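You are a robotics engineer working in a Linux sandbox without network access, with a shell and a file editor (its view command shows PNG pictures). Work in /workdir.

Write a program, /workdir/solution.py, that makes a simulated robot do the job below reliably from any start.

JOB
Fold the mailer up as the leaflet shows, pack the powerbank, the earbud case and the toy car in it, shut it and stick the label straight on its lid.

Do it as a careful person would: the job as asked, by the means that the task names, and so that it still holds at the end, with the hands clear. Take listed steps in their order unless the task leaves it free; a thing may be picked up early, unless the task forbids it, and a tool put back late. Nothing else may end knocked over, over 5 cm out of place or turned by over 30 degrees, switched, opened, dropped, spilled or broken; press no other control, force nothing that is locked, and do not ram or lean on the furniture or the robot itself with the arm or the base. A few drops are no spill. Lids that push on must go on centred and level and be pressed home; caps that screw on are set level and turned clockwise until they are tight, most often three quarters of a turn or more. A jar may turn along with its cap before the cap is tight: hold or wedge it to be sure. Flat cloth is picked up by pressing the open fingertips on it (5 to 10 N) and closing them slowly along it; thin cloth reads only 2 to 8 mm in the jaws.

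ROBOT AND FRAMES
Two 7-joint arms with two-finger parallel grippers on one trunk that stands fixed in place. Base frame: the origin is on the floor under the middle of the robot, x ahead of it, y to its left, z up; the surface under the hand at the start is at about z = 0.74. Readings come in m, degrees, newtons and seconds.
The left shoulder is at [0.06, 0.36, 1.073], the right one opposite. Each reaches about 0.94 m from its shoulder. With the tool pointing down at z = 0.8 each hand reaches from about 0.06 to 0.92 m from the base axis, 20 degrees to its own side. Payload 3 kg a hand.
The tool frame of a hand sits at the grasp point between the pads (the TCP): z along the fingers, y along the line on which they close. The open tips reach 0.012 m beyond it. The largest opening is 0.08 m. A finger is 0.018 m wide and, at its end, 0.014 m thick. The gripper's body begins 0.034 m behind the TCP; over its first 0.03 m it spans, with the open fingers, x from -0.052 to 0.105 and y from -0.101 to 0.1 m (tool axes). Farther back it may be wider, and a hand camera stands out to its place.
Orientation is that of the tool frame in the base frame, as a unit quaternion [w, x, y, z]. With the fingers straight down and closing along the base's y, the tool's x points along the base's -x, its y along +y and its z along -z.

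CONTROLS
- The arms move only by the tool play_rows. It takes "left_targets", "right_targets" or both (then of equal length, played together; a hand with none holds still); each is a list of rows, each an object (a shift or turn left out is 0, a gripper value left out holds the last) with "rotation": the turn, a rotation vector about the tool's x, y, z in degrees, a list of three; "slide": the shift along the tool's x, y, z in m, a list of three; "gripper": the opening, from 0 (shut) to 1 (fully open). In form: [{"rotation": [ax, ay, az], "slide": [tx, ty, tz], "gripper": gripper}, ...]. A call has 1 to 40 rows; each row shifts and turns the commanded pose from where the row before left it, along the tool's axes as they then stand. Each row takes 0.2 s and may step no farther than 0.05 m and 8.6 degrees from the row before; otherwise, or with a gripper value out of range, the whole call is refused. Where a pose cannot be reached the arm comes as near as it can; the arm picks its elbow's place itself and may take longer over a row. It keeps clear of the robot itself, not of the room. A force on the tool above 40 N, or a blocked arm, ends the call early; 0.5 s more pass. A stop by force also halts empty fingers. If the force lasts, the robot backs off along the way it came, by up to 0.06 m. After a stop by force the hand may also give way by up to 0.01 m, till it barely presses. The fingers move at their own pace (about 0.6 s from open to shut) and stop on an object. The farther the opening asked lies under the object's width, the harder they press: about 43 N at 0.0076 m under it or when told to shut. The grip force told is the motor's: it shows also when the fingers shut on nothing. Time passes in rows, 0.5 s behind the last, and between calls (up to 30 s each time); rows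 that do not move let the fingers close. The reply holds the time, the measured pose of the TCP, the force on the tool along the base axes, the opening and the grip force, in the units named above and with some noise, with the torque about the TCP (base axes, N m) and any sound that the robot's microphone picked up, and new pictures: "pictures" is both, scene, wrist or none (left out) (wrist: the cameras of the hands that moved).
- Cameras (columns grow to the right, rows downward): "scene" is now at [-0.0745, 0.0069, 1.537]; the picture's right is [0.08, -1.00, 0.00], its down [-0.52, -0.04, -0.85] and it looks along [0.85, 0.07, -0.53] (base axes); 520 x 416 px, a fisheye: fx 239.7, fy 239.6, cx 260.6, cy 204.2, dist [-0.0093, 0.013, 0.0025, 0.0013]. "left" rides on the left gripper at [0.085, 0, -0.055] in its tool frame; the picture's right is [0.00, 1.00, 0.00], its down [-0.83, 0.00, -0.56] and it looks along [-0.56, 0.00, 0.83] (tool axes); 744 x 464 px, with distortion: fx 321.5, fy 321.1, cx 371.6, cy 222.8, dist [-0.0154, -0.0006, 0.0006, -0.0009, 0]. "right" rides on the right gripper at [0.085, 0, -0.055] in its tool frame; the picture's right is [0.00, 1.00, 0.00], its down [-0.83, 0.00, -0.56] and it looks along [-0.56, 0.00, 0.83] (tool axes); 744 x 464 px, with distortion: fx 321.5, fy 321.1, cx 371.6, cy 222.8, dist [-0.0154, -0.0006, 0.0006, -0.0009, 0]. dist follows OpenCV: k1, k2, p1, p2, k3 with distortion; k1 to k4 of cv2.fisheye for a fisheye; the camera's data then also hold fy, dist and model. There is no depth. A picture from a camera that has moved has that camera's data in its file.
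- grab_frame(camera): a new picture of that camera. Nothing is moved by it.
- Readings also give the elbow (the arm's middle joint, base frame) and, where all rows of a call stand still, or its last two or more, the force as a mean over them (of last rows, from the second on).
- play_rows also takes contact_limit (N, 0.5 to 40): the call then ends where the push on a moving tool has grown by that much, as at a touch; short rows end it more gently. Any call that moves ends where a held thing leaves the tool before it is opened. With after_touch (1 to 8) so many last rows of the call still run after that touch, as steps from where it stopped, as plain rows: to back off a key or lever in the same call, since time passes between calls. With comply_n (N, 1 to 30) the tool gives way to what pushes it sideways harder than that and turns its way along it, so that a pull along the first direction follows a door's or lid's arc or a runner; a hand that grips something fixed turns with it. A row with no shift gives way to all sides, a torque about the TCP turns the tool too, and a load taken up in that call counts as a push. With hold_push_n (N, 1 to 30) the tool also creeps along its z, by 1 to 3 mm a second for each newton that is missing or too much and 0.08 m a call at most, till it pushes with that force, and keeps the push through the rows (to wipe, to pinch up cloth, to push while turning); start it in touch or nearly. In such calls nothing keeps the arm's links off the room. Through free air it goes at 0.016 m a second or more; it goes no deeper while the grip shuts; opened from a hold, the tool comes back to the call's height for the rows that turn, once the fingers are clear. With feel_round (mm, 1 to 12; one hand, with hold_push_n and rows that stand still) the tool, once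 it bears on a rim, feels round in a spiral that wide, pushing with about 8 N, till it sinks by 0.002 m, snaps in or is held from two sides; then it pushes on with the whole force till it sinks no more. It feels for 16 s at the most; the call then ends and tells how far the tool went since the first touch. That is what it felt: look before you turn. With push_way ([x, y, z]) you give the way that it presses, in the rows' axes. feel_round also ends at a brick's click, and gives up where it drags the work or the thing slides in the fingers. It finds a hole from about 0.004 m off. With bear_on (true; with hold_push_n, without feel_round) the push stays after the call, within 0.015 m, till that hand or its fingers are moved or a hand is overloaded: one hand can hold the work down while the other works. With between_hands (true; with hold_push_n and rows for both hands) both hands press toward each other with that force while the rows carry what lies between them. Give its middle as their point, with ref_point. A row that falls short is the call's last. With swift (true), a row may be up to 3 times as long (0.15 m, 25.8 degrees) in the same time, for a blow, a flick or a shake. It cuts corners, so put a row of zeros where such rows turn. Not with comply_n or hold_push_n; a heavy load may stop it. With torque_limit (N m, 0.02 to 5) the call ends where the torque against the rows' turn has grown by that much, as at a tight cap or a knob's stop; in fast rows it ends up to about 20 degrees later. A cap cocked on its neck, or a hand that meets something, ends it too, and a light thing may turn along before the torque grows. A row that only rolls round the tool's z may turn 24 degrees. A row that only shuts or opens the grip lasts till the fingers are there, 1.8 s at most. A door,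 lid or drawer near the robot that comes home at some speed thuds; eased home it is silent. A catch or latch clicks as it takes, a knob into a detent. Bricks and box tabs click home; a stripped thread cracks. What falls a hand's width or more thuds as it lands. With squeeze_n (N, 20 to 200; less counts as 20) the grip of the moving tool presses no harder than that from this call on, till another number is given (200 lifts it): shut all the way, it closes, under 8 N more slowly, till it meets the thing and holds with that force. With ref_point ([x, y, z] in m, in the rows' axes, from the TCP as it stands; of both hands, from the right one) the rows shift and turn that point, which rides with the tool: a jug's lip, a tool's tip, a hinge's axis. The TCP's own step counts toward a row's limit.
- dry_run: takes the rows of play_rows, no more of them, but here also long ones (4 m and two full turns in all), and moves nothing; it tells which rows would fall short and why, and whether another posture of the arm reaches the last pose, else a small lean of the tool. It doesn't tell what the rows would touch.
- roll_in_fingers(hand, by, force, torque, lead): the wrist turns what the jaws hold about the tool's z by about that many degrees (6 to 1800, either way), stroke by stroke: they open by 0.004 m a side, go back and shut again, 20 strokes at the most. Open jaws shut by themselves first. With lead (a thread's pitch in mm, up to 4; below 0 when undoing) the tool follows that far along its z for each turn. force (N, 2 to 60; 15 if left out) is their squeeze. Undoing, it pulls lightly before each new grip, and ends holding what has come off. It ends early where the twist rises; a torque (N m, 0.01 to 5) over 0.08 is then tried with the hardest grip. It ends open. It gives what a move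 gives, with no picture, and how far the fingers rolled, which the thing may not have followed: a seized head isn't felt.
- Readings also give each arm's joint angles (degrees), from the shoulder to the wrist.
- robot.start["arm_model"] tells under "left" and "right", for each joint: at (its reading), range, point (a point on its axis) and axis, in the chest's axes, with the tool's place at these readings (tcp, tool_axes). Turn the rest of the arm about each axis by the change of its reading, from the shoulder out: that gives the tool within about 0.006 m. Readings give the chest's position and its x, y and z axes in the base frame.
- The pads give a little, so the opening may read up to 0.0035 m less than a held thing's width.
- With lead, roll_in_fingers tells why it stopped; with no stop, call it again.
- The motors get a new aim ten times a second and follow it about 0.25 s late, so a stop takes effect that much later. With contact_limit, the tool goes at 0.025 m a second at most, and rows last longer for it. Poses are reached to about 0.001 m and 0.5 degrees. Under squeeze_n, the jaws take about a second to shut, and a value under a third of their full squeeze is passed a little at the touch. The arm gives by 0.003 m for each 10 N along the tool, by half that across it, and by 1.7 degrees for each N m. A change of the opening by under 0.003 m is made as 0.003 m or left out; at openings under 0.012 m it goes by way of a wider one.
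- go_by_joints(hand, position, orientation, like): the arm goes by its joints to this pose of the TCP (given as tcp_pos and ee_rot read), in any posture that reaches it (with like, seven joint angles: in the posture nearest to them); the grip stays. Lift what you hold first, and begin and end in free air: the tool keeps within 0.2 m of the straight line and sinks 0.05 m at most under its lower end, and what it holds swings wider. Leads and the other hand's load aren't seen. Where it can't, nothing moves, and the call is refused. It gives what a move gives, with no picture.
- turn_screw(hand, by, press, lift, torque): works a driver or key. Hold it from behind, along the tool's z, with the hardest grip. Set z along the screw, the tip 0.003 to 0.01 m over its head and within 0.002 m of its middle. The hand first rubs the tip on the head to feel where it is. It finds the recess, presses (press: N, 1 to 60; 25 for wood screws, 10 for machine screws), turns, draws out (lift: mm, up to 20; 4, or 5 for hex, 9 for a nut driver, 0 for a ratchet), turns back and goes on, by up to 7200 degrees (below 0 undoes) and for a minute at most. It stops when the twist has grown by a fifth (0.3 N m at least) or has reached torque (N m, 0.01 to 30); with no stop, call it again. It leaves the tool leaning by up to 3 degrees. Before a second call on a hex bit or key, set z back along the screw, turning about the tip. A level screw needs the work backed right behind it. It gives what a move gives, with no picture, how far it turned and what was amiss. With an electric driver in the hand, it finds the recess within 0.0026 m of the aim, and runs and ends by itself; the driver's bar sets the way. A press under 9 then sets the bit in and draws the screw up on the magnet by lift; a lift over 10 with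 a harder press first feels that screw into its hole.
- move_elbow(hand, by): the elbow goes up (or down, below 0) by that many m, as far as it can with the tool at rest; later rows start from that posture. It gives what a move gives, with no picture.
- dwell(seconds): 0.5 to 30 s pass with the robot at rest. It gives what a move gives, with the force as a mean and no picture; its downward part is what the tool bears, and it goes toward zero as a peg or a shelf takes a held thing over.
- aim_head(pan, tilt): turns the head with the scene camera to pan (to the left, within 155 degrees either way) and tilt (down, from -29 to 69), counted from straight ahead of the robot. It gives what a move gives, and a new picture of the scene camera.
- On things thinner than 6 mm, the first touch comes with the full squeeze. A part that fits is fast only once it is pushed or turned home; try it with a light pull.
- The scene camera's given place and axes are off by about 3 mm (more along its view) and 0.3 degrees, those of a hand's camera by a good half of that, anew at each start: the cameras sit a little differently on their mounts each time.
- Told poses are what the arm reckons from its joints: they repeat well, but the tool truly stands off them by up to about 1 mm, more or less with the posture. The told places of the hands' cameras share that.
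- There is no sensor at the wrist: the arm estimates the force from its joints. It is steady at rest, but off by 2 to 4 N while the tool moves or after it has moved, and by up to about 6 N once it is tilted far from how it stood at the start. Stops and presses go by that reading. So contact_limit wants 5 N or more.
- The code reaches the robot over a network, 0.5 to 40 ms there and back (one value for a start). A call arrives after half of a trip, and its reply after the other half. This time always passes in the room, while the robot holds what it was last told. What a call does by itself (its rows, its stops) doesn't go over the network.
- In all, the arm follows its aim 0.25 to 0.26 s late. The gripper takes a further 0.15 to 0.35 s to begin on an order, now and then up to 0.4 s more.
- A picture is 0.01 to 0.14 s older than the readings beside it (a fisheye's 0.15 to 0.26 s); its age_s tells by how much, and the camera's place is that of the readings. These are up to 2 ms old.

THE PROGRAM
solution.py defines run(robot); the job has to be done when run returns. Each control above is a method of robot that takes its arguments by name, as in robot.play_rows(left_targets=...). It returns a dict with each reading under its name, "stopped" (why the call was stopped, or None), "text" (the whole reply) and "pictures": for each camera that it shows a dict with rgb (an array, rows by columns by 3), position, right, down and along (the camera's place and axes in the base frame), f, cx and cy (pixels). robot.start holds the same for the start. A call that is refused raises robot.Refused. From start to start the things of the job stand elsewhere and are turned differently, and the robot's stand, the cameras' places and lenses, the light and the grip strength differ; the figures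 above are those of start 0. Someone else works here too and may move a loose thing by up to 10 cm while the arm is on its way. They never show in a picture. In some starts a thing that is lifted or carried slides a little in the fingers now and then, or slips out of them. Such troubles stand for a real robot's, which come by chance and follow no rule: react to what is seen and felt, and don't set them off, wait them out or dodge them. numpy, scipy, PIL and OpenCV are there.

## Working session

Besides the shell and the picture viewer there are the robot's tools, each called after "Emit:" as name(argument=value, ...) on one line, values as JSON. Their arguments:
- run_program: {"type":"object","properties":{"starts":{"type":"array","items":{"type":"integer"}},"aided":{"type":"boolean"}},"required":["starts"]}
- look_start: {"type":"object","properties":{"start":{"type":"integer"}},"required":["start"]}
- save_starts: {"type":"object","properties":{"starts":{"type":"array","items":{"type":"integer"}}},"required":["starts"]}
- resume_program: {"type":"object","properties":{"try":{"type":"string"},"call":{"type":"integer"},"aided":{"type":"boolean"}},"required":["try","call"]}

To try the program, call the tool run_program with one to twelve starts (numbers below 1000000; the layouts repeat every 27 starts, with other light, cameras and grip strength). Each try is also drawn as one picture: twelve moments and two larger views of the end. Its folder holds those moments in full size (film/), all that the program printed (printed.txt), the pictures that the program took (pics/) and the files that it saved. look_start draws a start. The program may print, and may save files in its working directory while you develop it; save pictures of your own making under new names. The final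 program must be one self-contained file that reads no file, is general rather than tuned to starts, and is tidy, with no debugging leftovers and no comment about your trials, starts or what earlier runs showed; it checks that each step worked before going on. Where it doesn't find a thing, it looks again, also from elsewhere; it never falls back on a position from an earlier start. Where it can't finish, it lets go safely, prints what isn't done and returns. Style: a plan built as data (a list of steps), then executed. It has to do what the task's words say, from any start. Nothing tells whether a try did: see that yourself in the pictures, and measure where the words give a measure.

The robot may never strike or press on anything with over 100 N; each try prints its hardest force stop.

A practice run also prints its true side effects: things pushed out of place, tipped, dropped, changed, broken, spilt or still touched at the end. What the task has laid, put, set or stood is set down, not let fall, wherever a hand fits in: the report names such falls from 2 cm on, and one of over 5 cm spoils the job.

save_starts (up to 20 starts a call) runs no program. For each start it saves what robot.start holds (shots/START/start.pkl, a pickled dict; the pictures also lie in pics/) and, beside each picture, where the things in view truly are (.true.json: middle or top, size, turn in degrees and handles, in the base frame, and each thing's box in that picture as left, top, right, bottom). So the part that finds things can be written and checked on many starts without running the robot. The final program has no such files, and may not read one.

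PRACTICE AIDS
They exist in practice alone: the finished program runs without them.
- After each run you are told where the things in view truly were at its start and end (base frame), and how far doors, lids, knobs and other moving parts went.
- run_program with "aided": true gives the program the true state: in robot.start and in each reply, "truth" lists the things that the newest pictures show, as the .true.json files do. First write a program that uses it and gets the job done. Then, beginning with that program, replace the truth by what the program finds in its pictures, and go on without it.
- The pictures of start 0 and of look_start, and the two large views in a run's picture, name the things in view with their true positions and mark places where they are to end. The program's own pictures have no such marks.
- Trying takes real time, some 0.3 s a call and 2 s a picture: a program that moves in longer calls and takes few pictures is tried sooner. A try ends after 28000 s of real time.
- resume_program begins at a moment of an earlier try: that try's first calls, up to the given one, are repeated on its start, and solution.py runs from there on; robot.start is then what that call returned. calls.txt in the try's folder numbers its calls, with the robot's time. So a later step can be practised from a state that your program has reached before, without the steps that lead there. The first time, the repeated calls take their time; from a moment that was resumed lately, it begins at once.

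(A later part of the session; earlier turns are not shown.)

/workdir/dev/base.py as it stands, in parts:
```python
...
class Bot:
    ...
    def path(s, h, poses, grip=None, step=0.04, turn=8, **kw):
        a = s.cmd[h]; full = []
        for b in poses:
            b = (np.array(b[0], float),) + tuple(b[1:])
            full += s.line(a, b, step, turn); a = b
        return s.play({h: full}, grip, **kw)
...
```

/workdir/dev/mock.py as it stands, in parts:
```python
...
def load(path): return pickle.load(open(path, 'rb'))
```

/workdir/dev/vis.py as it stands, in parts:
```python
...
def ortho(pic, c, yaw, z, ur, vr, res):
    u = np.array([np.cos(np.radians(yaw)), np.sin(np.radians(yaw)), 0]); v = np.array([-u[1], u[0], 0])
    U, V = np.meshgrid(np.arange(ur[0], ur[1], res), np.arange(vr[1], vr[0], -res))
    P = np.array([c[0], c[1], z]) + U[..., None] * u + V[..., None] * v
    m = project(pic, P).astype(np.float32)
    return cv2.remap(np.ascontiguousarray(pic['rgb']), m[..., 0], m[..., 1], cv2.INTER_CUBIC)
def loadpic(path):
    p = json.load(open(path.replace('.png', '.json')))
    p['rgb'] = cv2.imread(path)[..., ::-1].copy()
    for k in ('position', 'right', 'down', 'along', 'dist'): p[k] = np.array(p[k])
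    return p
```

```bash
cd /workdir && cat dev/mock.py && cat dev/mrun.py && cat dev/arm.py && cat dev/vis.py && cat last sheet
```

```text
"""My own rough model of the job, built from measurements; only for designing motions."""
import numpy as np, mujoco, cv2, copy, pickle
from scipy.spatial.transform import Rotation as Rot
from scipy.spatial import ConvexHull
TZ = 0.74
def prism(poly, z0=-1.4, z1=1.4): return [(x, y, z) for x, y in poly for z in (z0, z1)]
def rect(a, b, c, d): return [(a, c), (b, c), (b, d), (a, d)]
def box(x0, x1, y0, y1, z0, z1): return prism(rect(x0, x1, y0, y1), z0, z1)
def cyl(r, z0, z1, x=0, y=0): return prism([(x + r * np.cos(a), y + r * np.sin(a)) for a in np.arange(12) * np.pi / 6], z0, z1)
WING = [(0, 4), (14, 8), (27, 14), (38, 23), (47, 34), (52, 44), (54, 53), (54, 90), (0, 108)]
def panels():
    P = [('base', None, (0, 0), None, [rect(-94.5, 94.5, -59, 59)] + [r for s in (1, -1) for r in (rect(s * 99.5, s * 103, -59, 59), rect(s * 94.5, s * 99.5, -18, 18), rect(s * 94.5, s * 99.5, 44, 59), rect(s * 94.5, s * 99.5, -44, -59))], 0)]
    for n, t in (('front', -1), ('back', 1)):
        P.append((n + ' wall', 'base', (0, 59 * t), (t, 0, 0), [rect(-100, 100, 0, 63 * t)], 200))
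        for m, s in (('right', 1), ('left', -1)):
            P.append((f'{m} {n} ear', n + ' wall', (100 * s, 0), (0, -s, 0), [[(s * a, t * b) for a, b in [(0, 3), (55, 3), (55, 44.5), (30, 57.5), (0, 60)]]], 57))
    P.append(('lid', 'back wall', (0, 63), (1, 0, 0), [rect(-92, 92, 0, 114.5)], 184))
    P.append(('tuck flap', 'lid', (0, 114.5), (1, 0, 0), [[(-87, 0), (87, 0), (87, 37), (81, 51), (67, 57), (-67, 57), (-81, 51), (-87, 37)]], 174))
    for m, s in (('right', 1), ('left', -1)):
        P.append((m + ' lid wing', 'lid', (92 * s, 0), (0, -s, 0), [[(s * a, b) for a, b in WING]], 104))
        P.append((m + ' outer wall', 'base', (103 * s, 0), (0, -s, 0), [rect(0, 63 * s, -60.5, 60.5)], 121))
        P.append((m + ' wall top', m + ' outer wall', (63 * s, 0), (0, -s, 0), [rect(0, 7 * s, -56, 56)], 118))
        P.append((m + ' inner wall', m + ' wall top', (7 * s, 0), (0, -s, 0), [[(0, -56), (61 * s, -53), (61 * s, 53), (0, 56)]], 112))
    return P
HAND = {'body': [(x * a, y * b, z) for a, b, z in ((20, 100, -34), (31, 101, -75), (31, 95, -100)) for x in (1, -1) for y in (1, -1)],
        'block': box(-52, -28, -16, 16, -80, -45), 'cam': box(70, 110, -22, 22, -90, -48), 'mount': box(25, 80, -20, 20, -105, -80),
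        'link7': cyl(45, -260, -100), 'bump': box(-25, 25, -85, 0, -150, -115)}
TIP = [(x * a, y, z) for a, y, z in ((9, 0, -5.5), (9, 0, 10), (7.5, 0, 12), (7, 13, 12), (8.5, 13, 10), (9, 14, -5.5)) for x in (1, -1)]
TIP = box(-9, 9, 0, 14, -5.5, 12)
FING = [(x * a, y, z) for a, y, z in ((9, 2, -5.5), (9, 14, -5.5), (10, 24, -22), (10, 26, -34), (10, 2, -34)) for x in (1, -1)]
f3 = lambda v: ' '.join('%.6g' % x for x in np.ravel(v))
def wq(R): x, y, z, w = Rot.from_matrix(R).as_quat(); return np.array([w, x, y, z])
def qm(q): return Rot.from_quat([q[1], q[2], q[3], q[0]]).as_matrix()

class Mock:
    class Refused(Exception): pass
    def __init__(s, pose=(0.47, 0.0, -90), my=0.22 / 200, ty=17, keep=0.53, cap=200, mu_tip=0.8, mu_card=0.68, mu_table=0.42, items=(), latch=True, edge=0.09, feeder=None):
        s.my, s.ty, s.keep, s.cap, s.use_latch = my, ty, keep, cap, latch
        meshes = []; s.shapes = {}
        def geom(name, pts, col, **a):
            pts = np.array(pts, float) / 1000; s.shapes[name] = (pts, col)
            meshes.append(f'<mesh name="{name}" vertex="{f3(pts)}"/>')
            lo, hi = pts.min(0), pts.max(0)
            isbox = len(pts) == 8 and all(len(set(pts[:, k])) == 2 for k in range(3))
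            shape = f'type="box" pos="{f3((lo + hi) / 2)}" size="{f3((hi - lo) / 2)}"' if isbox else f'type="mesh" mesh="{name}"'
            return f'<geom name="{name}" {shape} ' + ' '.join(f'{k}="{v}"' for k, v in a.items()) + '/>'
        s.P = P = panels()
        def body(n):
            _, par, o, ax, polys, ln = next(p for p in P if p[0] == n)
            x = f'<body name="{n}" pos="{f3([pose[0], pose[1], TZ + .0014])}" euler="0 0 {pose[2]}"><freejoint/>' if par is None else \
                f'<body name="{n}" pos="{f3([o[0] / 1000, o[1] / 1000, 0])}"><joint name="{n}" axis="{f3(ax)}" damping="0.004" armature="1e-4" range="-100 178" frictionloss="{ln * 1e-4}" solreffriction="0.004 1" solimpfriction="0.99 0.999 0.001"/>'
            col = (150, 170, 40) if 'ear' in n else (170, 130, 60) if 'wing' in n or 'flap' in n else (110, 170, 90) if 'inner' in n else (150, 140, 30)
            for i, p in enumerate(polys): x += geom(f'{n}#{i}', prism(p), col, density=170, friction=mu_card)
            return x + ''.join(body(p[0]) for p in P if p[1] == n) + '</body>'
        world = body('base'); acts = eqs = ''
        for n, c, yaw, size in items:
            a, b, h = np.array(size) / 2
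            world += f'<body name="{n}" pos="{f3([c[0], c[1], TZ + h / 1000])}" euler="0 0 {yaw}"><freejoint/>' + geom(n + '#', box(-a, a, -b, b, -h, h), (120, 120, 240), mass=0.025, friction=.5) + '</body>'
        for h, y in (('left', .36), ('right', -.36)):
            at = f'pos="0.5 {y} 1.05" quat="0 0 1 0"'; H = h[0].upper(); col = (235, 235, 235) if h == 'left' else (190, 215, 245)
            world += f'<body name="{h}m" mocap="true" {at}><site name="{h}m"/></body><body name="{h}" {at} gravcomp="1"><joint name="{h}" type="free"/><site name="{h}"/><inertial pos="0 0 0" mass="2" diaginertia=".01 .01 .01"/>'
            for n, pts in HAND.items(): world += geom(f'{H}.{n}', pts, col, friction=.4, mass=0)
            for k in (0, 1):
                world += f'<body name="{h}f{k}" euler="0 0 {180 * k}" gravcomp="1"><joint name="{h}f{k}" type="slide" axis="0 1 0" range="0 0.04" solreflimit="0.004 1" solimplimit="0.99 0.999 0.001" damping="100" armature="1"/>' + \
                    geom(f'{H}.tip{k}', TIP, (60, 60, 60), friction=mu_tip, mass=.01, condim=4) + geom(f'{H}.fing{k}', FING, col, friction=.5, mass=.01) + '</body>'
            world += '</body>'
            for g, kp in zip(np.eye(6), (4500, 4500, 3100, 34, 34, 34)): acts += f'<position site="{h}" refsite="{h}m" gear="{f3(g)}" kp="{kp}"/>'
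            acts += f'<position name="{h}g" joint="{h}f0" kp="22000" forcerange="-86 86"/>'
            eqs += f'<joint joint1="{h}f0" joint2="{h}f1" solref="0.004 1"/>'
        for m, sg in (('right', 1), ('left', -1)):
            eqs += f'<connect name="{m}latch" body1="{m} inner wall" body2="base" anchor="{sg * 0.063} 0 0" active="false" solref="0.01 1"/>'
        table = geom('table', box((pose[0] - edge) * 1000, 1100, -700, 700, 700, 740), (150, 185, 210), friction=mu_table, priority=1)
        if feeder: table += geom('feeder', np.array(box(-60, 60, -59, 59, 740, 815)) @ Rot.from_euler('z', feeder[2], degrees=True).as_matrix().T + [feeder[0] * 1000, feeder[1] * 1000, 0], (50, 50, 50))
        xml = f'''<mujoco><option timestep="0.002" iterations="30" tolerance="1e-7" integrator="implicitfast" cone="elliptic" impratio="10"/><default><geom solref="0.005 1" solimp="0.97 0.995 0.0005"/></default>
        <asset>{''.join(meshes)}</asset><worldbody>{table}{world}</worldbody><equality>{eqs}</equality><actuator>{acts}</actuator>
        <contact><exclude body1="leftf0" body2="leftf1"/><exclude body1="rightf0" body2="rightf1"/></contact></mujoco>'''
        s.m = m = mujoco.MjModel.from_xml_string(xml); s.d = d = mujoco.MjData(m)
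        s.cmd, s.g, s.gnow, s.bear = {}, {}, {}, {}
        for h in ('left', 'right'):
            a = m.joint(h).dofadr[0]; m.dof_damping[a:a + 3] = 150; m.dof_damping[a + 3:a + 6] = 1
            for k in (0, 1): d.joint(f'{h}f{k}').qpos = .04
            s.g[h] = s.gnow[h] = .04; d.actuator(h + 'g').ctrl = .04
            i = m.body(h + 'm').mocapid[0]; s.cmd[h] = (d.mocap_pos[i].copy(), qm(d.mocap_quat[i]))
        s.H = [p[0] for p in P[1:]]; s.len = np.array([p[5] for p in P[1:]], float)
        s.jid = np.array([m.joint(n).id for n in s.H]); s.qa = m.jnt_qposadr[s.jid]
        s.rest = np.zeros(len(s.H)); s.peak = np.zeros(len(s.H))
        s.gname = [m.geom(i).name for i in range(m.ngeom)]
        s.bid = {h: m.body(h).id for h in ('left', 'right')}
        s.ghand = np.array([{'L.': 1, 'R.': 2}.get(n[:2], 0) for n in s.gname])
        s.film = []; s.notes = {}; s.tag = ''; s.sound = False; s.peakf = {}
        s.tick(); s.start = s.reply(); s.start['truth'] = s.truth()
    def angles(s): return dict(zip(s.H, np.degrees(s.d.qpos[s.qa])))
    def set_fold(s, **kw):
        for n, (ang, rest, peak) in kw.items():
            for i, k in enumerate(s.H):
                if n.replace('_', ' ') in k and (n != 'lid' or k == 'lid'): s.d.qpos[s.qa[i]] = np.radians(ang); s.rest[i] = rest; s.peak[i] = peak
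    def tick(s):
        m, d = s.m, s.d
        q = np.degrees(d.qpos[s.qa]); s.peak = np.maximum(s.peak, np.abs(q))
        back = np.minimum(s.ty + (1 - s.keep) * np.maximum(s.peak - s.ty, 0), s.cap)
        s.rest = np.clip(s.rest, q - back, q + back)
        m.qpos_spring[s.qa] = np.radians(s.rest); m.jnt_stiffness[s.jid] = s.my * s.len / np.radians(back)
        for k, h in enumerate(('left', 'right')):
            s.gnow[h] += np.clip(s.g[h] - s.gnow[h], -.00067, .00067); d.ctrl[7 * k + 6] = s.gnow[h] - (0.004 if s.gnow[h] <= 0 and d.joint(h + 'f0').qpos[0] > .002 else 0)
        mujoco.mj_step(m, d, 5)
    def forces(s, note=False):
        F = np.zeros((3, 3)); f = np.zeros(6); d = s.d
        g = d.contact.geom; hh = s.ghand[g]
        for i in np.nonzero(hh.any(1))[0]:
            mujoco.mj_contactForce(s.m, d, i, f); w = f[:3] @ d.contact.frame[i].reshape(3, 3)
            F[hh[i, 0]] -= w; F[hh[i, 1]] += w
            if note and f[0] > 0.05:
                k = tuple(sorted(s.gname[j].split('#')[0].rstrip('01') for j in g[i])); o = s.notes.get(k, (0, d.time)); s.notes[k] = (max(o[0], f[0]), o[1], d.time)
        return {'left': F[1], 'right': F[2]}
    def latches(s):
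        for n, sg in (('right', 1), ('left', -1)):
            e = s.m.equality(n + 'latch').id
            if s.d.eq_active[e] or not s.use_latch: continue
            b, w = s.d.body('base'), s.d.body(n + ' inner wall')
            p = b.xmat.reshape(3, 3).T @ (w.xpos + w.xmat.reshape(3, 3) @ [sg * .063, 0, 0] - b.xpos)
            if abs(p[0] - sg * .0965) < .002 and p[2] < .0015:
                s.m.eq_data[e, 3:6] = [sg * .096, 0, 0]; s.d.eq_active[e] = 1; s.sound = True
    def aim(s, h, p, R):
        i = 0 if h == 'left' else 1
        s.d.mocap_pos[i] = p; mujoco.mju_mat2Quat(s.d.mocap_quat[i], np.ascontiguousarray(R).ravel()); s.cmd[h] = (p, R)
    def pose(s, h): return s.d.xpos[s.bid[h]].copy(), s.d.xmat[s.bid[h]].reshape(3, 3).copy()
    def settle(s, t, push={}):
        for i in range(int(t * 100)): s.beat(push)
    def beat(s, push={}):
        s.tick(); n = int(round(s.d.time * 100))
        if n % 2 == 0 or not hasattr(s, 'F'): s.F = s.forces(n % 10 == 0); s.latches()
        if n % 20 == 0: s.film.append((s.d.time, s.tag, s.d.qpos.copy()))
        for h, (nn, way) in {**s.bear, **push}.items():
            p, R = s.cmd[h]; z = R @ way; s.aim(h, p + z * np.clip((nn + s.F[h] @ z) * 0.0015, -.016, .016) * .01, R)
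        for h in s.F: s.peakf[h] = max(s.peakf.get(h, 0), np.linalg.norm(s.F[h]))
    def reply(s, stopped=None):
        r = {'stopped': stopped, 'text': (stopped or '') + ('\nsound: a click' if s.sound else ''), 'clock': s.d.time, 'pictures': {}}; F = s.forces(); s.sound = False
        r['text'] = r['text'].strip() or 'clock'
        for h in ('left', 'right'):
            p, R = s.pose(h)
            r.update({h + '_joint angles': '', h + '_ft_torque': '', h + '_tcp_pos': p.tolist(), h + '_ee_rot': wq(R).tolist(), h + '_ft_force': F[h].tolist(), h + '_width': 2 * s.d.joint(h + 'f0').qpos[0], h + '_grip_force': -s.d.actuator(h + 'g').force[0] / 2})
        return r
    def play_rows(s, left_targets=None, right_targets=None, contact_limit=None, hold_push_n=None, bear_on=False, squeeze_n=None, pictures=None, push_way=None):
        T = {h: t for h, t in (('left', left_targets), ('right', right_targets)) if t}
        n = len(next(iter(T.values()))); assert 1 <= n <= 40 and all(len(t) == n for t in T.values())
        for h, t in T.items():
            s.bear.pop(h, None)
            for r in t: assert np.linalg.norm(r.get('slide', 0)) <= .05 and np.linalg.norm(r.get('rotation', 0)) <= 8.6 and 0 <= r.get('gripper', 0) <= 1, r
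            if squeeze_n: s.m.actuator(h + 'g').forcerange[0] = -2 * np.clip(squeeze_n, 20, 43)
        push = {h: (hold_push_n, np.array(push_way or [0, 0, 1.])) for h in T} if hold_push_n else {}
        F0 = s.forces(); stop = None
        for i in range(n):
            D = {h: (s.cmd[h][1] @ np.array(t[i].get('slide', [0, 0, 0]), float), np.radians(t[i].get('rotation', [0, 0, 0]))) for h, t in T.items()}
            k = 20
            if contact_limit: k = max(k, int(max(np.linalg.norm(x[0]) for x in D.values()) / .025 * 100))
            for h, t in T.items():
                if 'gripper' in t[i]:
                    if np.linalg.norm(D[h][0]) < 1e-7 and np.linalg.norm(D[h][1]) < 1e-7: k = max(k, int(abs(t[i]['gripper'] * .04 - s.gnow[h]) / .00067) + 10)
                    s.g[h] = t[i]['gripper'] * .04
            dR = {h: Rot.from_rotvec(D[h][1] / k).as_matrix() for h in T}
            for j in range(k):
                for h in T: s.aim(h, s.cmd[h][0] + D[h][0] / k, s.cmd[h][1] @ dR[h])
                s.beat(push)
                for h in T:
                    if np.linalg.norm(s.F[h]) > 40: stop = f'stopped in row {i + 1} ({h} hand): force over 40 N'
                    elif contact_limit and np.linalg.norm(D[h][0]) > 1e-7 and -(s.F[h] - F0[h]) @ D[h][0] / np.linalg.norm(D[h][0]) > contact_limit: stop = f'stopped in row {i + 1} ({h} hand): the force on the tool changed by as much as was asked'
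                if stop: break
            if stop: break
        if stop and '40 N' in stop:
            s.bear = {}
            for h in T: s.aim(h, *s.pose(h))
        s.settle(1.0 if push else 0.5, {} if stop else push)
        if bear_on and not stop: s.bear.update(push)
        return s.reply(stop)
    def dwell(s, seconds): s.settle(seconds); return s.reply()
    def go_by_joints(s, hand, position, orientation, like=None):
        p, R = s.cmd[hand]; rv = Rot.from_matrix(R.T @ qm(orientation)).as_rotvec(); s.bear.pop(hand, None)
        for t in np.linspace(0, 1, 200): s.aim(hand, p + (np.array(position) - p) * t, R @ Rot.from_rotvec(rv * t).as_matrix()); s.beat()
        return s.dwell(.5)
    def truth(s):
        b = s.d.body('base'); R = b.xmat.reshape(3, 3)
        return [{'name': 'mailer', 'centre': b.xpos.round(4).tolist(), 'yaw': round(float(np.degrees(np.arctan2(R[1, 0], R[0, 0]))), 1), 'tilt': round(float(np.degrees(np.arccos(min(1, R[2, 2])))))}] + [{'name': 'mailer ' + n, 'now': round(float(a), 1)} for n, a in s.angles().items()]
    def grab_frame(s, camera): return {'truth': s.truth(), 'pictures': {}, 'text': '', 'stopped': None}
    def gap(s):
        """least distance between the two hands over the film since the last report"""
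        d = mujoco.MjData(s.m); best = (1, '')
        for t, tag, q in s.film[getattr(s, 'seen', 0)::2]:
            d.qpos[:] = q; mujoco.mj_kinematics(s.m, d)
            for i in np.nonzero(s.ghand == 1)[0]:
                for j in np.nonzero(s.ghand == 2)[0]:
                    if np.linalg.norm(d.geom_xpos[i] - d.geom_xpos[j]) < s.m.geom_rbound[i] + s.m.geom_rbound[j] + .06:
                        best = min(best, (mujoco.mj_geomDistance(s.m, d, i, j, .1, None), f'{s.gname[i]}-{s.gname[j]}@{t:.1f}'))
        s.seen = len(s.film); return '%.0f %s' % (best[0] * 1000, best[1])
    def arms(s):
        import arm
        d = mujoco.MjData(s.m); out = {'lim': (999, ''), 'arm': (9, ''), 'err': (0, '')}
        if not hasattr(s, 'Q'): s.Q = {h: arm.HOME[h].copy() for h in s.bid}
        for t, tag, q in s.film[getattr(s, 'seen', 0)::2]:
            d.qpos[:] = q; mujoco.mj_kinematics(s.m, d); C = {}
            for h, b in s.bid.items():
                s.Q[h], e = arm.ik(h, d.xpos[b], d.xmat[b].reshape(3, 3), s.Q[h]); mg = arm.margin(s.Q[h])
                out['lim'] = min(out['lim'], (round(mg.min()), f'{h[0]}J{mg.argmin() + 1}={s.Q[h][mg.argmin()]:.0f}@{t:.1f}')); out['err'] = max(out['err'], (round(e * 1000), f'{h[0]}@{t:.1f}'))
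                C[h] = arm.spheres(h, s.Q[h])
            g, nm = arm.gap(C['left'], C['right']); out['arm'] = min(out['arm'], (round(float(g), 3), f'{nm}@{t:.1f}'))
        return str(out)
    def report(s):
        x = ' '.join(f'{a}|{b}:{f[0]:.1f}@{f[1]:.1f}-{f[2]:.1f}' for (a, b), f in s.notes.items()) + ' peak ' + str({h[0]: round(float(f)) for h, f in s.peakf.items()}) + '\n    ' + s.arms() + ' gap ' + s.gap(); s.notes = {}; s.peakf = {}; return x
    def draw(s, q=None, az=-20, el=35, size=(400, 320), scale=900, at=None, hide=()):
        d = mujoco.MjData(s.m); d.qpos[:] = s.d.qpos if q is None else q; mujoco.mj_kinematics(s.m, d)
        a, e = np.radians([az, el]); fw = np.array([np.cos(a) * np.cos(e), np.sin(a) * np.cos(e), -np.sin(e)]); rt = np.array([np.sin(a), -np.cos(a), 0]); C = np.stack([rt, np.cross(fw, rt), fw])
        c = d.body('base').xpos + d.body('base').xmat.reshape(3, 3) @ (np.array(at if at is not None else [0, 30, 70]) / 1000)
        W, H = size; im = np.full((H, W, 3), 250, np.uint8); zb = np.full((H, W), 1e9, np.float32)
        if not hasattr(s, 'faces'):
            s.faces = {}
            for n, (pts, col) in s.shapes.items():
                eq = np.unique(ConvexHull(pts).equations.round(6), axis=0); s.faces[n] = [(e[:3], pts[np.abs(pts @ e[:3] + e[3]) < 2e-5]) for e in eq]
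        for n, (pts, col) in s.shapes.items():
            if any(k in n for k in hide): continue
            b = s.m.geom(n).bodyid[0]; R = C @ d.xmat[b].reshape(3, 3); o = C @ (d.xpos[b] - c)
            for nr, v in s.faces[n]:
                nr = R @ nr
                if nr[2] > -0.02: continue
                v = (v @ R.T + o) * scale + [W / 2, H / 2, 0]
                x0, y0 = np.maximum(v[:, :2].min(0).astype(int) - 1, 0); x1, y1 = np.minimum(v[:, :2].max(0).astype(int) + 2, (W, H))
                if x1 <= x0 or y1 <= y0: continue
                poly = cv2.convexHull(((v[:, :2] - [x0, y0]) * 16).astype(np.int32)); mk = np.zeros((y1 - y0, x1 - x0), np.uint8)
                cv2.fillConvexPoly(mk, poly, 1, 8, 4); cv2.polylines(mk, [poly], True, 2, 1, 8, 4)
                z = v[0, 2] - (nr[0] * (np.arange(x0, x1)[None] - v[0, 0]) + nr[1] * (np.arange(y0, y1)[:, None] - v[0, 1])) / nr[2]; z = np.clip(z, v[:, 2].min(), v[:, 2].max())
                ok = (mk > 0) & (z < zb[y0:y1, x0:x1]); zb[y0:y1, x0:x1][ok] = z[ok]
                sh = np.array(col) * (0.6 + 0.4 * abs(nr @ [.35, .6, .72])); sub = im[y0:y1, x0:x1]; sub[ok] = sh; sub[ok & (mk == 2)] = sh * .5
        return im
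    def strip(s, path, t0=0, t1=1e9, n=12, cols=4, views=({},), tag=None, **kw):
        F = [f for f in s.film if t0 <= f[0] <= t1 and (tag is None or tag in f[1])]; ims = []
        for i in np.linspace(0, len(F) - 1, n).astype(int):
            col = [s.draw(F[i][2], **{**kw, **v}) for v in views]; cv2.putText(col[0], '%.1f %s' % F[i][:2], (4, 14), 0, .45, (0, 0, 200), 1); ims.append(np.vstack(col))
        ims += [ims[0] * 0] * (-len(ims) % cols)
        cv2.imwrite(path, np.vstack([np.hstack(ims[i:i + cols]) for i in range(0, len(ims), cols)]))
    def save(s, path): pickle.dump(s, open(path, 'wb'))
def load(path): return pickle.load(open(path, 'rb'))
"""python3 dev/mrun.py from|- step[,step] [k=v ...]"""
import sys,time,os; sys.path.insert(0,'dev')
import base, mock, pickle
base.log=print
from base import *
exec(open('dev/fold.py').read())
kw={a.split('=')[0]:eval(a.split('=',1)[1]) for a in sys.argv[3:]}
view=kw.pop('view',{})
os.makedirs('/tmp/ck',exist_ok=True)
if sys.argv[1]=='-':
    r=mock.Mock(**kw); b=Bot(r); b.F=Fr(kw.get('pose',[0.47,0]),-90)
else:
    b=pickle.load(open(f'/tmp/ck/{sys.argv[1]}.pkl','rb')); r=b.r
t0=r.d.time
for n in sys.argv[2].split(';'):
    print('==',n); r.tag=n.split('(')[0]; t=time.time()
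    T=r.truth()[0]; b.F=frame(T)
    eval(n if '(' in n else n+'(b)'); print('   ',r.report(),'%.0fs'%(time.time()-t))
    pickle.dump(b,open(f'/tmp/ck/{r.tag}.pkl','wb'))
r.strip('v/a.png',**{'t0':t0+3,'n':16,'scale':750,'size':(400,300),**view})
import numpy as np, pickle
from scipy.spatial.transform import Rotation as Rot
AM = pickle.load(open('/workdir/shots/0/start.pkl', 'rb'))['arm_model']
CH = np.array([0, 0, 1.0728]); RANGE = np.array(AM['left']['range'])
M = {h: {k: np.array(v, float) for k, v in a.items()} for h, a in AM.items()}
HOME = {h: np.array([0, -15, 0, 130, 0, 65, 0.]) for h in M}
def rod(a, t):
    K = np.array([[0, -a[2], a[1]], [a[2], 0, -a[0]], [-a[1], a[0], 0]]); return np.eye(3) + np.sin(t) * K + (1 - np.cos(t)) * K @ K
def fk(h, q):
    m = M[h]; R = np.eye(3); t = CH.copy(); P = []; A = []
    for p, a, d in zip(m['point'], m['axis'], np.radians(q - m['at'])):
        P.append(R @ p + t); A.append(R @ a); S = rod(a / np.linalg.norm(a), d); t = t + R @ (p - S @ p); R = R @ S
    return R @ m['tcp'] + t, R @ m['tool_axes'].T, np.array(P), np.array(A)
def margin(q): return np.minimum(q - RANGE[:, 0], RANGE[:, 1] - q)
def ik(h, p, R, q, n=30):
    q = q.copy()
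    for i in range(n):
        a, S, P, A = fk(h, q); e = np.r_[p - a, Rot.from_matrix(R @ S.T).as_rotvec() * .2]
        if i > 1 and np.linalg.norm(e) < 3e-4: break
        J = np.vstack([np.cross(A, a - P).T, A.T * .2]); Ji = J.T @ np.linalg.inv(J @ J.T + 1e-4 * np.eye(6))
        mg = margin(q); z = np.sign(RANGE.mean(1) - q) * np.maximum(0, 25 - mg) * .004; z[2] -= np.radians(q[2]) * .03
        dq = Ji @ e + (z - Ji @ (J @ z)) * (i < 3); q = np.clip(q + np.degrees(dq) / max(1, np.abs(dq).max() / .3), RANGE[:, 0], RANGE[:, 1])
    return q, np.linalg.norm(e)
def spheres(h, q):
    p, R, P, A = fk(h, q); S = []
    def seg(n, a, b, r, k): S.extend((n, a + (b - a) * t, r) for t in np.linspace(0, 1, k))
    T = lambda *x: p + R @ np.array(x) / 1000
    seg('upper', P[1], P[3], .065, 5); seg('fore', P[3], P[4], .06, 8); seg('wrist', P[4] - A[5] * .06, P[4] + A[5] * .06, .055, 3)
    seg('l6', P[4], T(0, 0, -207), .05, 3); seg('l7', T(0, 0, -130), T(0, 0, -240), .047, 4)
    seg('body', T(0, -70, -66), T(0, 70, -66), .036, 7); seg('cam', T(88, 0, -69), T(60, 0, -90), .028, 2); seg('block', T(-34, 0, -62), T(-34, 0, -62), .022, 1); seg('bump', T(0, -58, -132), T(0, -58, -132), .03, 1)
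    return S
def gap(a, b):
    D = np.linalg.norm(np.array([x[1] for x in a])[:, None] - np.array([x[1] for x in b]), axis=2) - np.array([x[2] for x in a])[:, None] - np.array([x[2] for x in b])
    i, j = np.unravel_index(D.argmin(), D.shape); return D[i, j], a[i][0] + '-' + b[j][0]
import numpy as np, cv2, pickle, json
def project(pic, P):
    P = np.asarray(P, float)
    d = P - pic['position']
    x, y, z = d @ np.asarray(pic['right']), d @ np.asarray(pic['down']), d @ np.asarray(pic['along'])
    k = pic['dist']
    if pic['model'] == 'fisheye':
        r = np.hypot(x, y) + 1e-12
        t = np.arctan2(r, z); t2 = t * t
        s = t * (1 + t2 * (k[0] + t2 * (k[1] + t2 * (k[2] + t2 * k[3])))) / r
        a, b = x * s, y * s
    else:
        z = np.maximum(z, 1e-4)
        x, y = x / z, y / z
        r2 = np.minimum(x * x + y * y, 4)
        s = 1 + r2 * (k[0] + r2 * (k[1] + r2 * k[4]))
        a = x * s + 2 * k[2] * x * y + k[3] * (r2 + 2 * x * x)
        b = y * s + k[2] * (r2 + 2 * y * y) + 2 * k[3] * x * y
    return np.stack([pic['f'] * a + pic['cx'], pic['fy'] * b + pic['cy']], -1)
def ortho(pic, c, yaw, z, ur, vr, res):
    u = np.array([np.cos(np.radians(yaw)), np.sin(np.radians(yaw)), 0]); v = np.array([-u[1], u[0], 0])
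    U, V = np.meshgrid(np.arange(ur[0], ur[1], res), np.arange(vr[1], vr[0], -res))
    P = np.array([c[0], c[1], z]) + U[..., None] * u + V[..., None] * v
    m = project(pic, P).astype(np.float32)
    return cv2.remap(np.ascontiguousarray(pic['rgb']), m[..., 0], m[..., 1], cv2.INTER_CUBIC)
def loadpic(path):
    p = json.load(open(path.replace('.png', '.json')))
    p['rgb'] = cv2.imread(path)[..., ::-1].copy()
    for k in ('position', 'right', 'down', 'along', 'dist'): p[k] = np.array(p[k])
    return p
#!/bin/bash
d=$(ls -d /workdir/runs/* | tail -1); echo $d; date; cat $d/log.txt $d/printed.txt 2>/dev/null| cut -c1-${1:-300}
#!/usr/bin/env python3
# ./sheet cam [n_last] [x0 x1 y0 y1] [scale] [cols] [run]
import sys,glob,cv2,numpy as np,os
a=sys.argv[1:]; d=sorted(glob.glob('/workdir/runs/'+os.environ.get('RUN','')+'*'))[-1]
fs=sorted(glob.glob(d+f'/pics/*_{a[0]}.png'),key=lambda f:int(os.path.basename(f).split('_')[0]))[-int(a[1]):]
x0,x1,y0,y1=map(int,a[2:6]) if len(a)>2 else (0,9999,0,9999); sc=float(a[6]) if len(a)>6 else 1; cols=int(a[7]) if len(a)>7 else 3
ims=[cv2.putText(cv2.resize(cv2.imread(f)[y0:y1,x0:x1],None,fx=sc,fy=sc,interpolation=cv2.INTER_CUBIC),os.path.basename(f),(3,14),0,.5,(0,0,255)) for f in fs]; ims+=[ims[0]*0]*(-len(ims)%cols)
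cv2.imwrite('/workdir/v/a.png',np.vstack([np.hstack(ims[i:i+cols]) for i in range(0,len(ims),cols)]))
```

```bash
cd /workdir && cat dev/lay3.py; python3 -c "
import pickle,numpy as np
L=pickle.load(open('dev/lay.pkl','rb'))
for k in sorted(L) if isinstance(L,dict) else range(len(L)):
    l=L[k]; print(k, {a:(np.round(b,3).tolist() if b is not None else None) for a,b in l.items()})
"; ls runs; ls shots/0 shots/0/pics
```

```text
import sys,glob; sys.path.insert(0,'dev')
from vis import *
LAY={}
for s in range(27):
    T={}
    for f in glob.glob(f'shots/{s}/pics/*.true.json'):
        for t in json.load(open(f))['things']: T[t['name']]=t
    p=loadpic(f'shots/{s}/pics/000_scene.png')
    im=ortho(p,[0,0],-90,0.74,(-0.4,0.4),(0.2,0.55),0.002).astype(float)
    g=np.median(np.log(im[...,1]+1),axis=1); d=g[:-3]-g[3:]; e=0.55-(np.argmax(d)+1.5)*0.002
    g=lambda n: (*T[n]['centre'][:2],T[n]['yaw']) if n in T else None
    LAY[s]=dict(edge=round(e,3),blank=g('mailer'),feeder=g('label feeder'),label=g('label'),bank=g('powerbank'),case=g('earbud case'),car=g('toy car'))
    print(s,*LAY[s].values())
pickle.dump(LAY,open('dev/lay.pkl','wb'))
0 {'edge': 0.363, 'blank': [0.527, 0.054, -97.0], 'feeder': [0.619, -0.271, -106.0], 'label': [0.581, -0.261, -106.0], 'bank': [0.527, 0.433, -22.0], 'case': [0.737, 0.475, -149.0], 'car': [0.771, 0.349, 1.0]}
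1 {'edge': 0.315, 'blank': [0.504, 0.02, -100.0], 'feeder': None, 'label': [0.468, -0.353, -94.0], 'bank': [0.705, 0.308, 150.0], 'case': [0.401, 0.384, 15.0], 'car': [0.436, 0.502, -36.0]}
2 {'edge': 0.417, 'blank': [0.576, -0.048, -89.0], 'feeder': [0.752, -0.387, -96.0], 'label': [0.713, -0.383, -96.0], 'bank': [0.841, 0.239, 125.0], 'case': [0.83, 0.375, -156.0], 'car': [0.583, 0.295, 51.0]}
3 {'edge': 0.367, 'blank': [0.621, -0.031, -46.0], 'feeder': [0.658, -0.377, -60.0], 'label': [0.624, -0.397, -60.0], 'bank': [0.613, 0.23, 44.0], 'case': [0.485, 0.273, -154.0], 'car': [0.556, 0.36, -48.0]}
4 {'edge': 0.309, 'blank': [0.497, -0.129, -80.0], 'feeder': [0.705, -0.461, -115.0], 'label': [0.669, -0.444, -115.0], 'bank': [0.629, 0.243, 89.0], 'case': [0.396, 0.241, -134.0], 'car': [0.634, 0.126, 126.0]}
5 {'edge': 0.365, 'blank': [0.626, -0.144, 2.0], 'feeder': [0.753, -0.39, -118.0], 'label': [0.717, -0.372, -118.0], 'bank': [0.525, 0.354, -167.0], 'case': [0.466, 0.149, 104.0], 'car': [0.702, 0.3, -39.0]}
6 {'edge': 0.271, 'blank': [0.398, 0.025, -104.0], 'feeder': [0.635, -0.211, -106.0], 'label': [0.597, -0.2, -106.0], 'bank': [0.587, 0.256, -151.0], 'case': [0.635, 0.358, 3.0], 'car': [0.448, 0.348, -25.0]}
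7 {'edge': 0.415, 'blank': [0.67, -0.081, 112.0], 'feeder': None, 'label': [0.68, -0.468, -95.0], 'bank': [0.511, 0.078, -90.0], 'case': [0.702, 0.206, 154.0], 'car': [0.67, 0.305, -178.0]}
8 {'edge': 0.273, 'blank': [0.499, -0.023, 45.0], 'feeder': None, 'label': [0.56, -0.4, -96.0], 'bank': [0.471, 0.338, -29.0], 'case': [0.431, 0.415, -174.0], 'car': [0.652, 0.292, -107.0]}
9 {'edge': 0.407, 'blank': [0.609, 0.038, 22.0], 'feeder': None, 'label': [0.793, -0.343, -72.0], 'bank': [0.587, 0.467, 35.0], 'case': [0.777, 0.246, 129.0], 'car': [0.695, 0.341, 115.0]}
10 {'edge': 0.359, 'blank': [0.504, 0.121, -104.0], 'feeder': None, 'label': [0.698, -0.248, -114.0], 'bank': [0.598, 0.392, -81.0], 'case': [0.735, 0.274, 173.0], 'car': [0.436, 0.345, -172.0]}
11 {'edge': 0.361, 'blank': [0.513, -0.135, -108.0], 'feeder': None, 'label': [0.711, -0.378, -97.0], 'bank': [0.64, 0.17, -104.0], 'case': [0.723, 0.086, 174.0], 'car': [0.48, 0.304, -92.0]}
12 {'edge': 0.361, 'blank': [0.566, 0.11, -120.0], 'feeder': None, 'label': [0.72, -0.298, -58.0], 'bank': [0.67, 0.43, 80.0], 'case': [0.593, 0.4, 70.0], 'car': [0.744, 0.388, 107.0]}
13 {'edge': 0.261, 'blank': [0.369, -0.09, -94.0], 'feeder': [0.646, -0.386, -122.0], 'label': [0.612, -0.365, -122.0], 'bank': [0.446, 0.317, 5.0], 'case': [0.542, 0.144, 127.0], 'car': [0.335, 0.209, -81.0]}
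14 {'edge': 0.407, 'blank': [0.555, -0.126, -93.0], 'feeder': None, 'label': [0.721, -0.424, -85.0], 'bank': [0.656, 0.181, 166.0], 'case': [0.546, 0.195, -164.0], 'car': [0.781, 0.211, -21.0]}
15 {'edge': 0.267, 'blank': [0.479, -0.049, -102.0], 'feeder': [0.613, -0.376, -81.0], 'label': [0.573, -0.382, -81.0], 'bank': [0.394, 0.412, 177.0], 'case': [0.407, 0.277, 147.0], 'car': [0.523, 0.359, -167.0]}
16 {'edge': 0.323, 'blank': [0.605, 0.038, 176.0], 'feeder': None, 'label': [0.571, -0.41, -90.0], 'bank': [0.61, 0.286, 92.0], 'case': [0.542, 0.381, -152.0], 'car': [0.741, 0.271, -144.0]}
17 {'edge': 0.367, 'blank': [0.547, 0.103, -93.0], 'feeder': None, 'label': [0.685, -0.296, -111.0], 'bank': [0.774, 0.409, 143.0], 'case': [0.535, 0.465, 170.0], 'car': [0.615, 0.373, -25.0]}
18 {'edge': 0.369, 'blank': [0.597, -0.03, 87.0], 'feeder': None, 'label': [0.731, -0.358, -96.0], 'bank': [0.745, 0.251, -137.0], 'case': [0.457, 0.289, 106.0], 'car': [0.499, 0.191, 60.0]}
19 {'edge': 0.459, 'blank': [0.572, -0.004, -86.0], 'feeder': None, 'label': [0.737, -0.409, -51.0], 'bank': [0.679, 0.257, 172.0], 'case': [0.557, 0.29, 6.0], 'car': [0.818, 0.319, -8.0]}
20 {'edge': 0.411, 'blank': [0.537, 0.037, -107.0], 'feeder': None, 'label': [0.638, -0.33, -77.0], 'bank': [0.528, 0.305, -19.0], 'case': [0.523, 0.415, -133.0], 'car': [0.69, 0.308, 146.0]}
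21 {'edge': 0.321, 'blank': [0.516, -0.044, -103.0], 'feeder': None, 'label': [0.696, -0.432, -56.0], 'bank': [0.708, 0.167, 153.0], 'case': [0.394, 0.207, -119.0], 'car': [0.567, 0.254, -64.0]}
22 {'edge': 0.265, 'blank': [0.574, -0.141, -164.0], 'feeder': [0.46, -0.483, -127.0], 'label': [0.428, -0.459, -127.0], 'bank': [0.397, 0.311, -108.0], 'case': [0.495, 0.086, 82.0], 'car': [0.715, 0.08, -25.0]}
23 {'edge': 0.365, 'blank': [0.577, -0.032, -118.0], 'feeder': [0.772, -0.331, -68.0], 'label': [0.735, -0.345, -68.0], 'bank': [0.597, 0.397, -155.0], 'case': [0.462, 0.164, 172.0], 'car': [0.62, 0.248, 64.0]}
24 {'edge': 0.315, 'blank': [0.599, -0.005, 129.0], 'feeder': [0.562, -0.321, -99.0], 'label': [0.523, -0.315, -99.0], 'bank': [0.618, 0.283, -26.0], 'case': [0.42, 0.232, 158.0], 'car': [0.5, 0.404, -122.0]}
25 {'edge': 0.321, 'blank': [0.426, 0.036, -91.0], 'feeder': [0.604, -0.24, -58.0], 'label': [0.57, -0.261, -58.0], 'bank': [0.518, 0.45, 143.0], 'case': [0.543, 0.284, 46.0], 'car': [0.377, 0.463, 3.0]}
26 {'edge': 0.269, 'blank': [0.612, 0.125, -34.0], 'feeder': [0.575, -0.234, -111.0], 'label': [0.537, -0.22, -111.0], 'bank': [0.374, 0.275, 65.0], 'case': [0.441, 0.397, 175.0], 'car': [0.596, 0.441, 82.0]}
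003_start0
004_start2
005_start2
006_start2
007_start2
008_start2
009_start2
010_start2
011_start2
012_start2
013_start2
014_start5
015_start5
016_start5
017_start5
018_start25
019_start25
020_start25
021_start25
022_start25
023_start25
024_start25
025_start25
026_start25
027_start25
028_start25
029_start25
030_start25
031_start25
032_start25
033_start25
034_start25
035_start25
036_start25
037_start25
038_start25
039_start25
040_start25
041_start25
042_start25
043_start25
044_start25
045_start25
046_start25
047_start25
048_start1
048_start15
048_start16
048_start2
048_start21
048_start25
shots/0:
pics
start.pkl

shots/0/pics:
000_left.json
000_left.png
000_left.true.json
000_right.json
000_right.png
000_right.true.json
000_scene.json
000_scene.png
000_scene.true.json
```

View /workdir/start0/pics/000_scene.png

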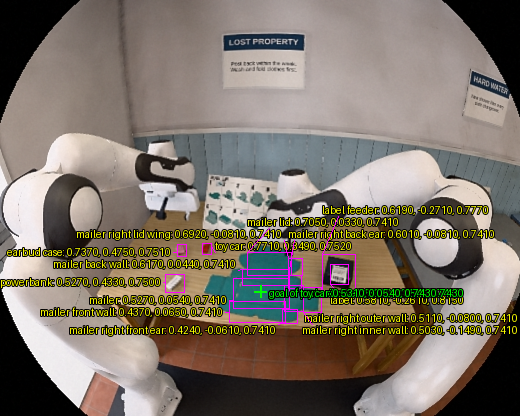

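```bash
cd /workdir && cat > dev/top.py <<'E'
import sys; sys.path.insert(0,'dev')
from vis import *
ims=[]
for s in range(27):
    p=loadpic(f'shots/{s}/pics/000_scene.png')
    im=ortho(p,[0,0],-90,0.74,(-0.8,0.65),(0.2,1.1),0.004)[...,::-1].copy()
    cv2.putText(im,str(s),(4,20),0,.7,(0,0,255),2); ims.append(im)
ims+=[ims[0]*0]*3
cv2.imwrite('v/a.png',np.vstack([np.hstack(ims[i:i+5]) for i in range(0,30,5)]))
E
python3 dev/top.py; cat shots/0/pics/000_scene.true.json | head -c 3500
```

```text
{"time_s": 0.0, "things": [{"name": "mailer", "centre": [0.527, 0.054, 0.741], "size": [0.206, 0.118, 0.003], "yaw": -97.0, "tilt": 0, "foot_top_z": [0.74, 0.743], "box": [233, 278, 289, 308]}, {"name": "powerbank", "centre": [0.527, 0.433, 0.75], "size": [0.078, 0.036, 0.021], "yaw": -22.0, "tilt": 0, "foot_top_z": [0.74, 0.761], "box": [165, 274, 184, 292]}, {"name": "mailer inside", "top": [0.531, 0.054, 0.743], "size": [0.162, 0.091], "yaw": -97.0}, {"name": "earbud case", "centre": [0.737, 0.475, 0.751], "size": [0.058, 0.044, 0.023], "yaw": -149.0, "tilt": 0, "foot_top_z": [0.74, 0.763], "box": [177, 244, 186, 256]}, {"name": "toy car", "centre": [0.771, 0.349, 0.752], "size": [0.07, 0.03, 0.024], "yaw": 1.0, "tilt": 0, "foot_top_z": [0.74, 0.763], "box": [202, 243, 211, 254]}, {"name": "label", "centre": [0.581, -0.261, 0.815], "size": [0.062, 0.086, 0.0], "yaw": -106.0, "tilt": 0, "foot_top_z": [0.814, 0.816], "box": [330, 264, 348, 284]}, {"name": "mailer right outer wall", "centre": [0.511, -0.08, 0.741], "moves": "turns", "axis": [-0.99, 0.12, 0.0], "pivot": [0.515, -0.048, 0.741], "now": -0.0, "shut_open": [90.0, 0.0], "box": [284, 285, 303, 311]}, {"name": "mailer right back ear", "centre": [0.601, -0.081, 0.741], "handles": [[0.594, -0.102, 0.741]], "moves": "turns",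 "axis": [-0.99, 0.12, 0.0], "pivot": [0.606, -0.056, 0.741], "now": 0.0, "shut_open": [90.0, 0.0], "box": [288, 275, 301, 288]}, {"name": "mailer right wall top", "centre": [0.507, -0.114, 0.741], "moves": "turns", "axis": [-0.99, 0.12, 0.0], "pivot": [0.508, -0.111, 0.741], "now": 0.0, "shut_open": [90.0, 0.0]}, {"name": "mailer back wall", "centre": [0.617, 0.044, 0.741], "moves": "turns", "axis": [-0.12, -0.99, 0.0], "pivot": [0.585, 0.047, 0.741], "now": -0.0, "shut_open": [90.0, 0.0], "box": [242, 269, 289, 285]}, {"name": "mailer right inner wall", "centre": [0.503, -0.149, 0.741], "handles": [[0.5, -0.172, 0.741]], "moves": "turns", "axis": [-0.99, 0.12, 0.0], "pivot": [0.507, -0.118, 0.741], "now": 0.0, "shut_open": [90.0, 0.0], "box": [303, 287, 321, 312]}, {"name": "mailer right front ear", "centre": [0.424, -0.061, 0.741], "handles": [[0.425, -0.082, 0.741]], "moves": "turns", "axis": [-0.99, 0.12, 0.0], "pivot": [0.425, -0.034, 0.741], "now": -0.0, "shut_open": [90.0, 0.0], "box": [282, 309, 297, 323]}, {"name": "mailer front wall", "centre": [0.437, 0.065, 0.741], "moves": "turns", "axis": [0.12, 0.99, 0.0], "pivot": [0.468, 0.061, 0.741], "now": 0.0, "shut_open": [90.0, 0.0], "box": [229, 301, 285, 322]}, {"name": "mailer right lid wing", "centre": [0.692, -0.081, 0.741], "handles": [[0.702, -0.105, 0.741]], "moves": "turns", "axis": [-0.99, 0.12, 0.0], "pivot": [0.693, -0.058, 0.741], "now": 0.0, "shut_open": [90.0, 0.0], "box": [288, 258, 302, 275]}, {"name": "mailer lid", "centre": [0.705, 0.033, 0.741], "moves": "turns", "axis": [-0.12, -0.99, 0.0], "pivot": [0.648, 0.04, 0.741], "now": -0.0, "shut_open": [90.0, 0.0], "box": [247, 252, 291, 275]}, {"name": "label feeder", "centre": [0.619, -0.271, 0.777], "size": [0.12, 0.118, 0.075], "yaw": -106.0, "tilt":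 0, "foot_top_z": [0.74, 0.815], "box": [322, 254, 355, 292]}]}
```

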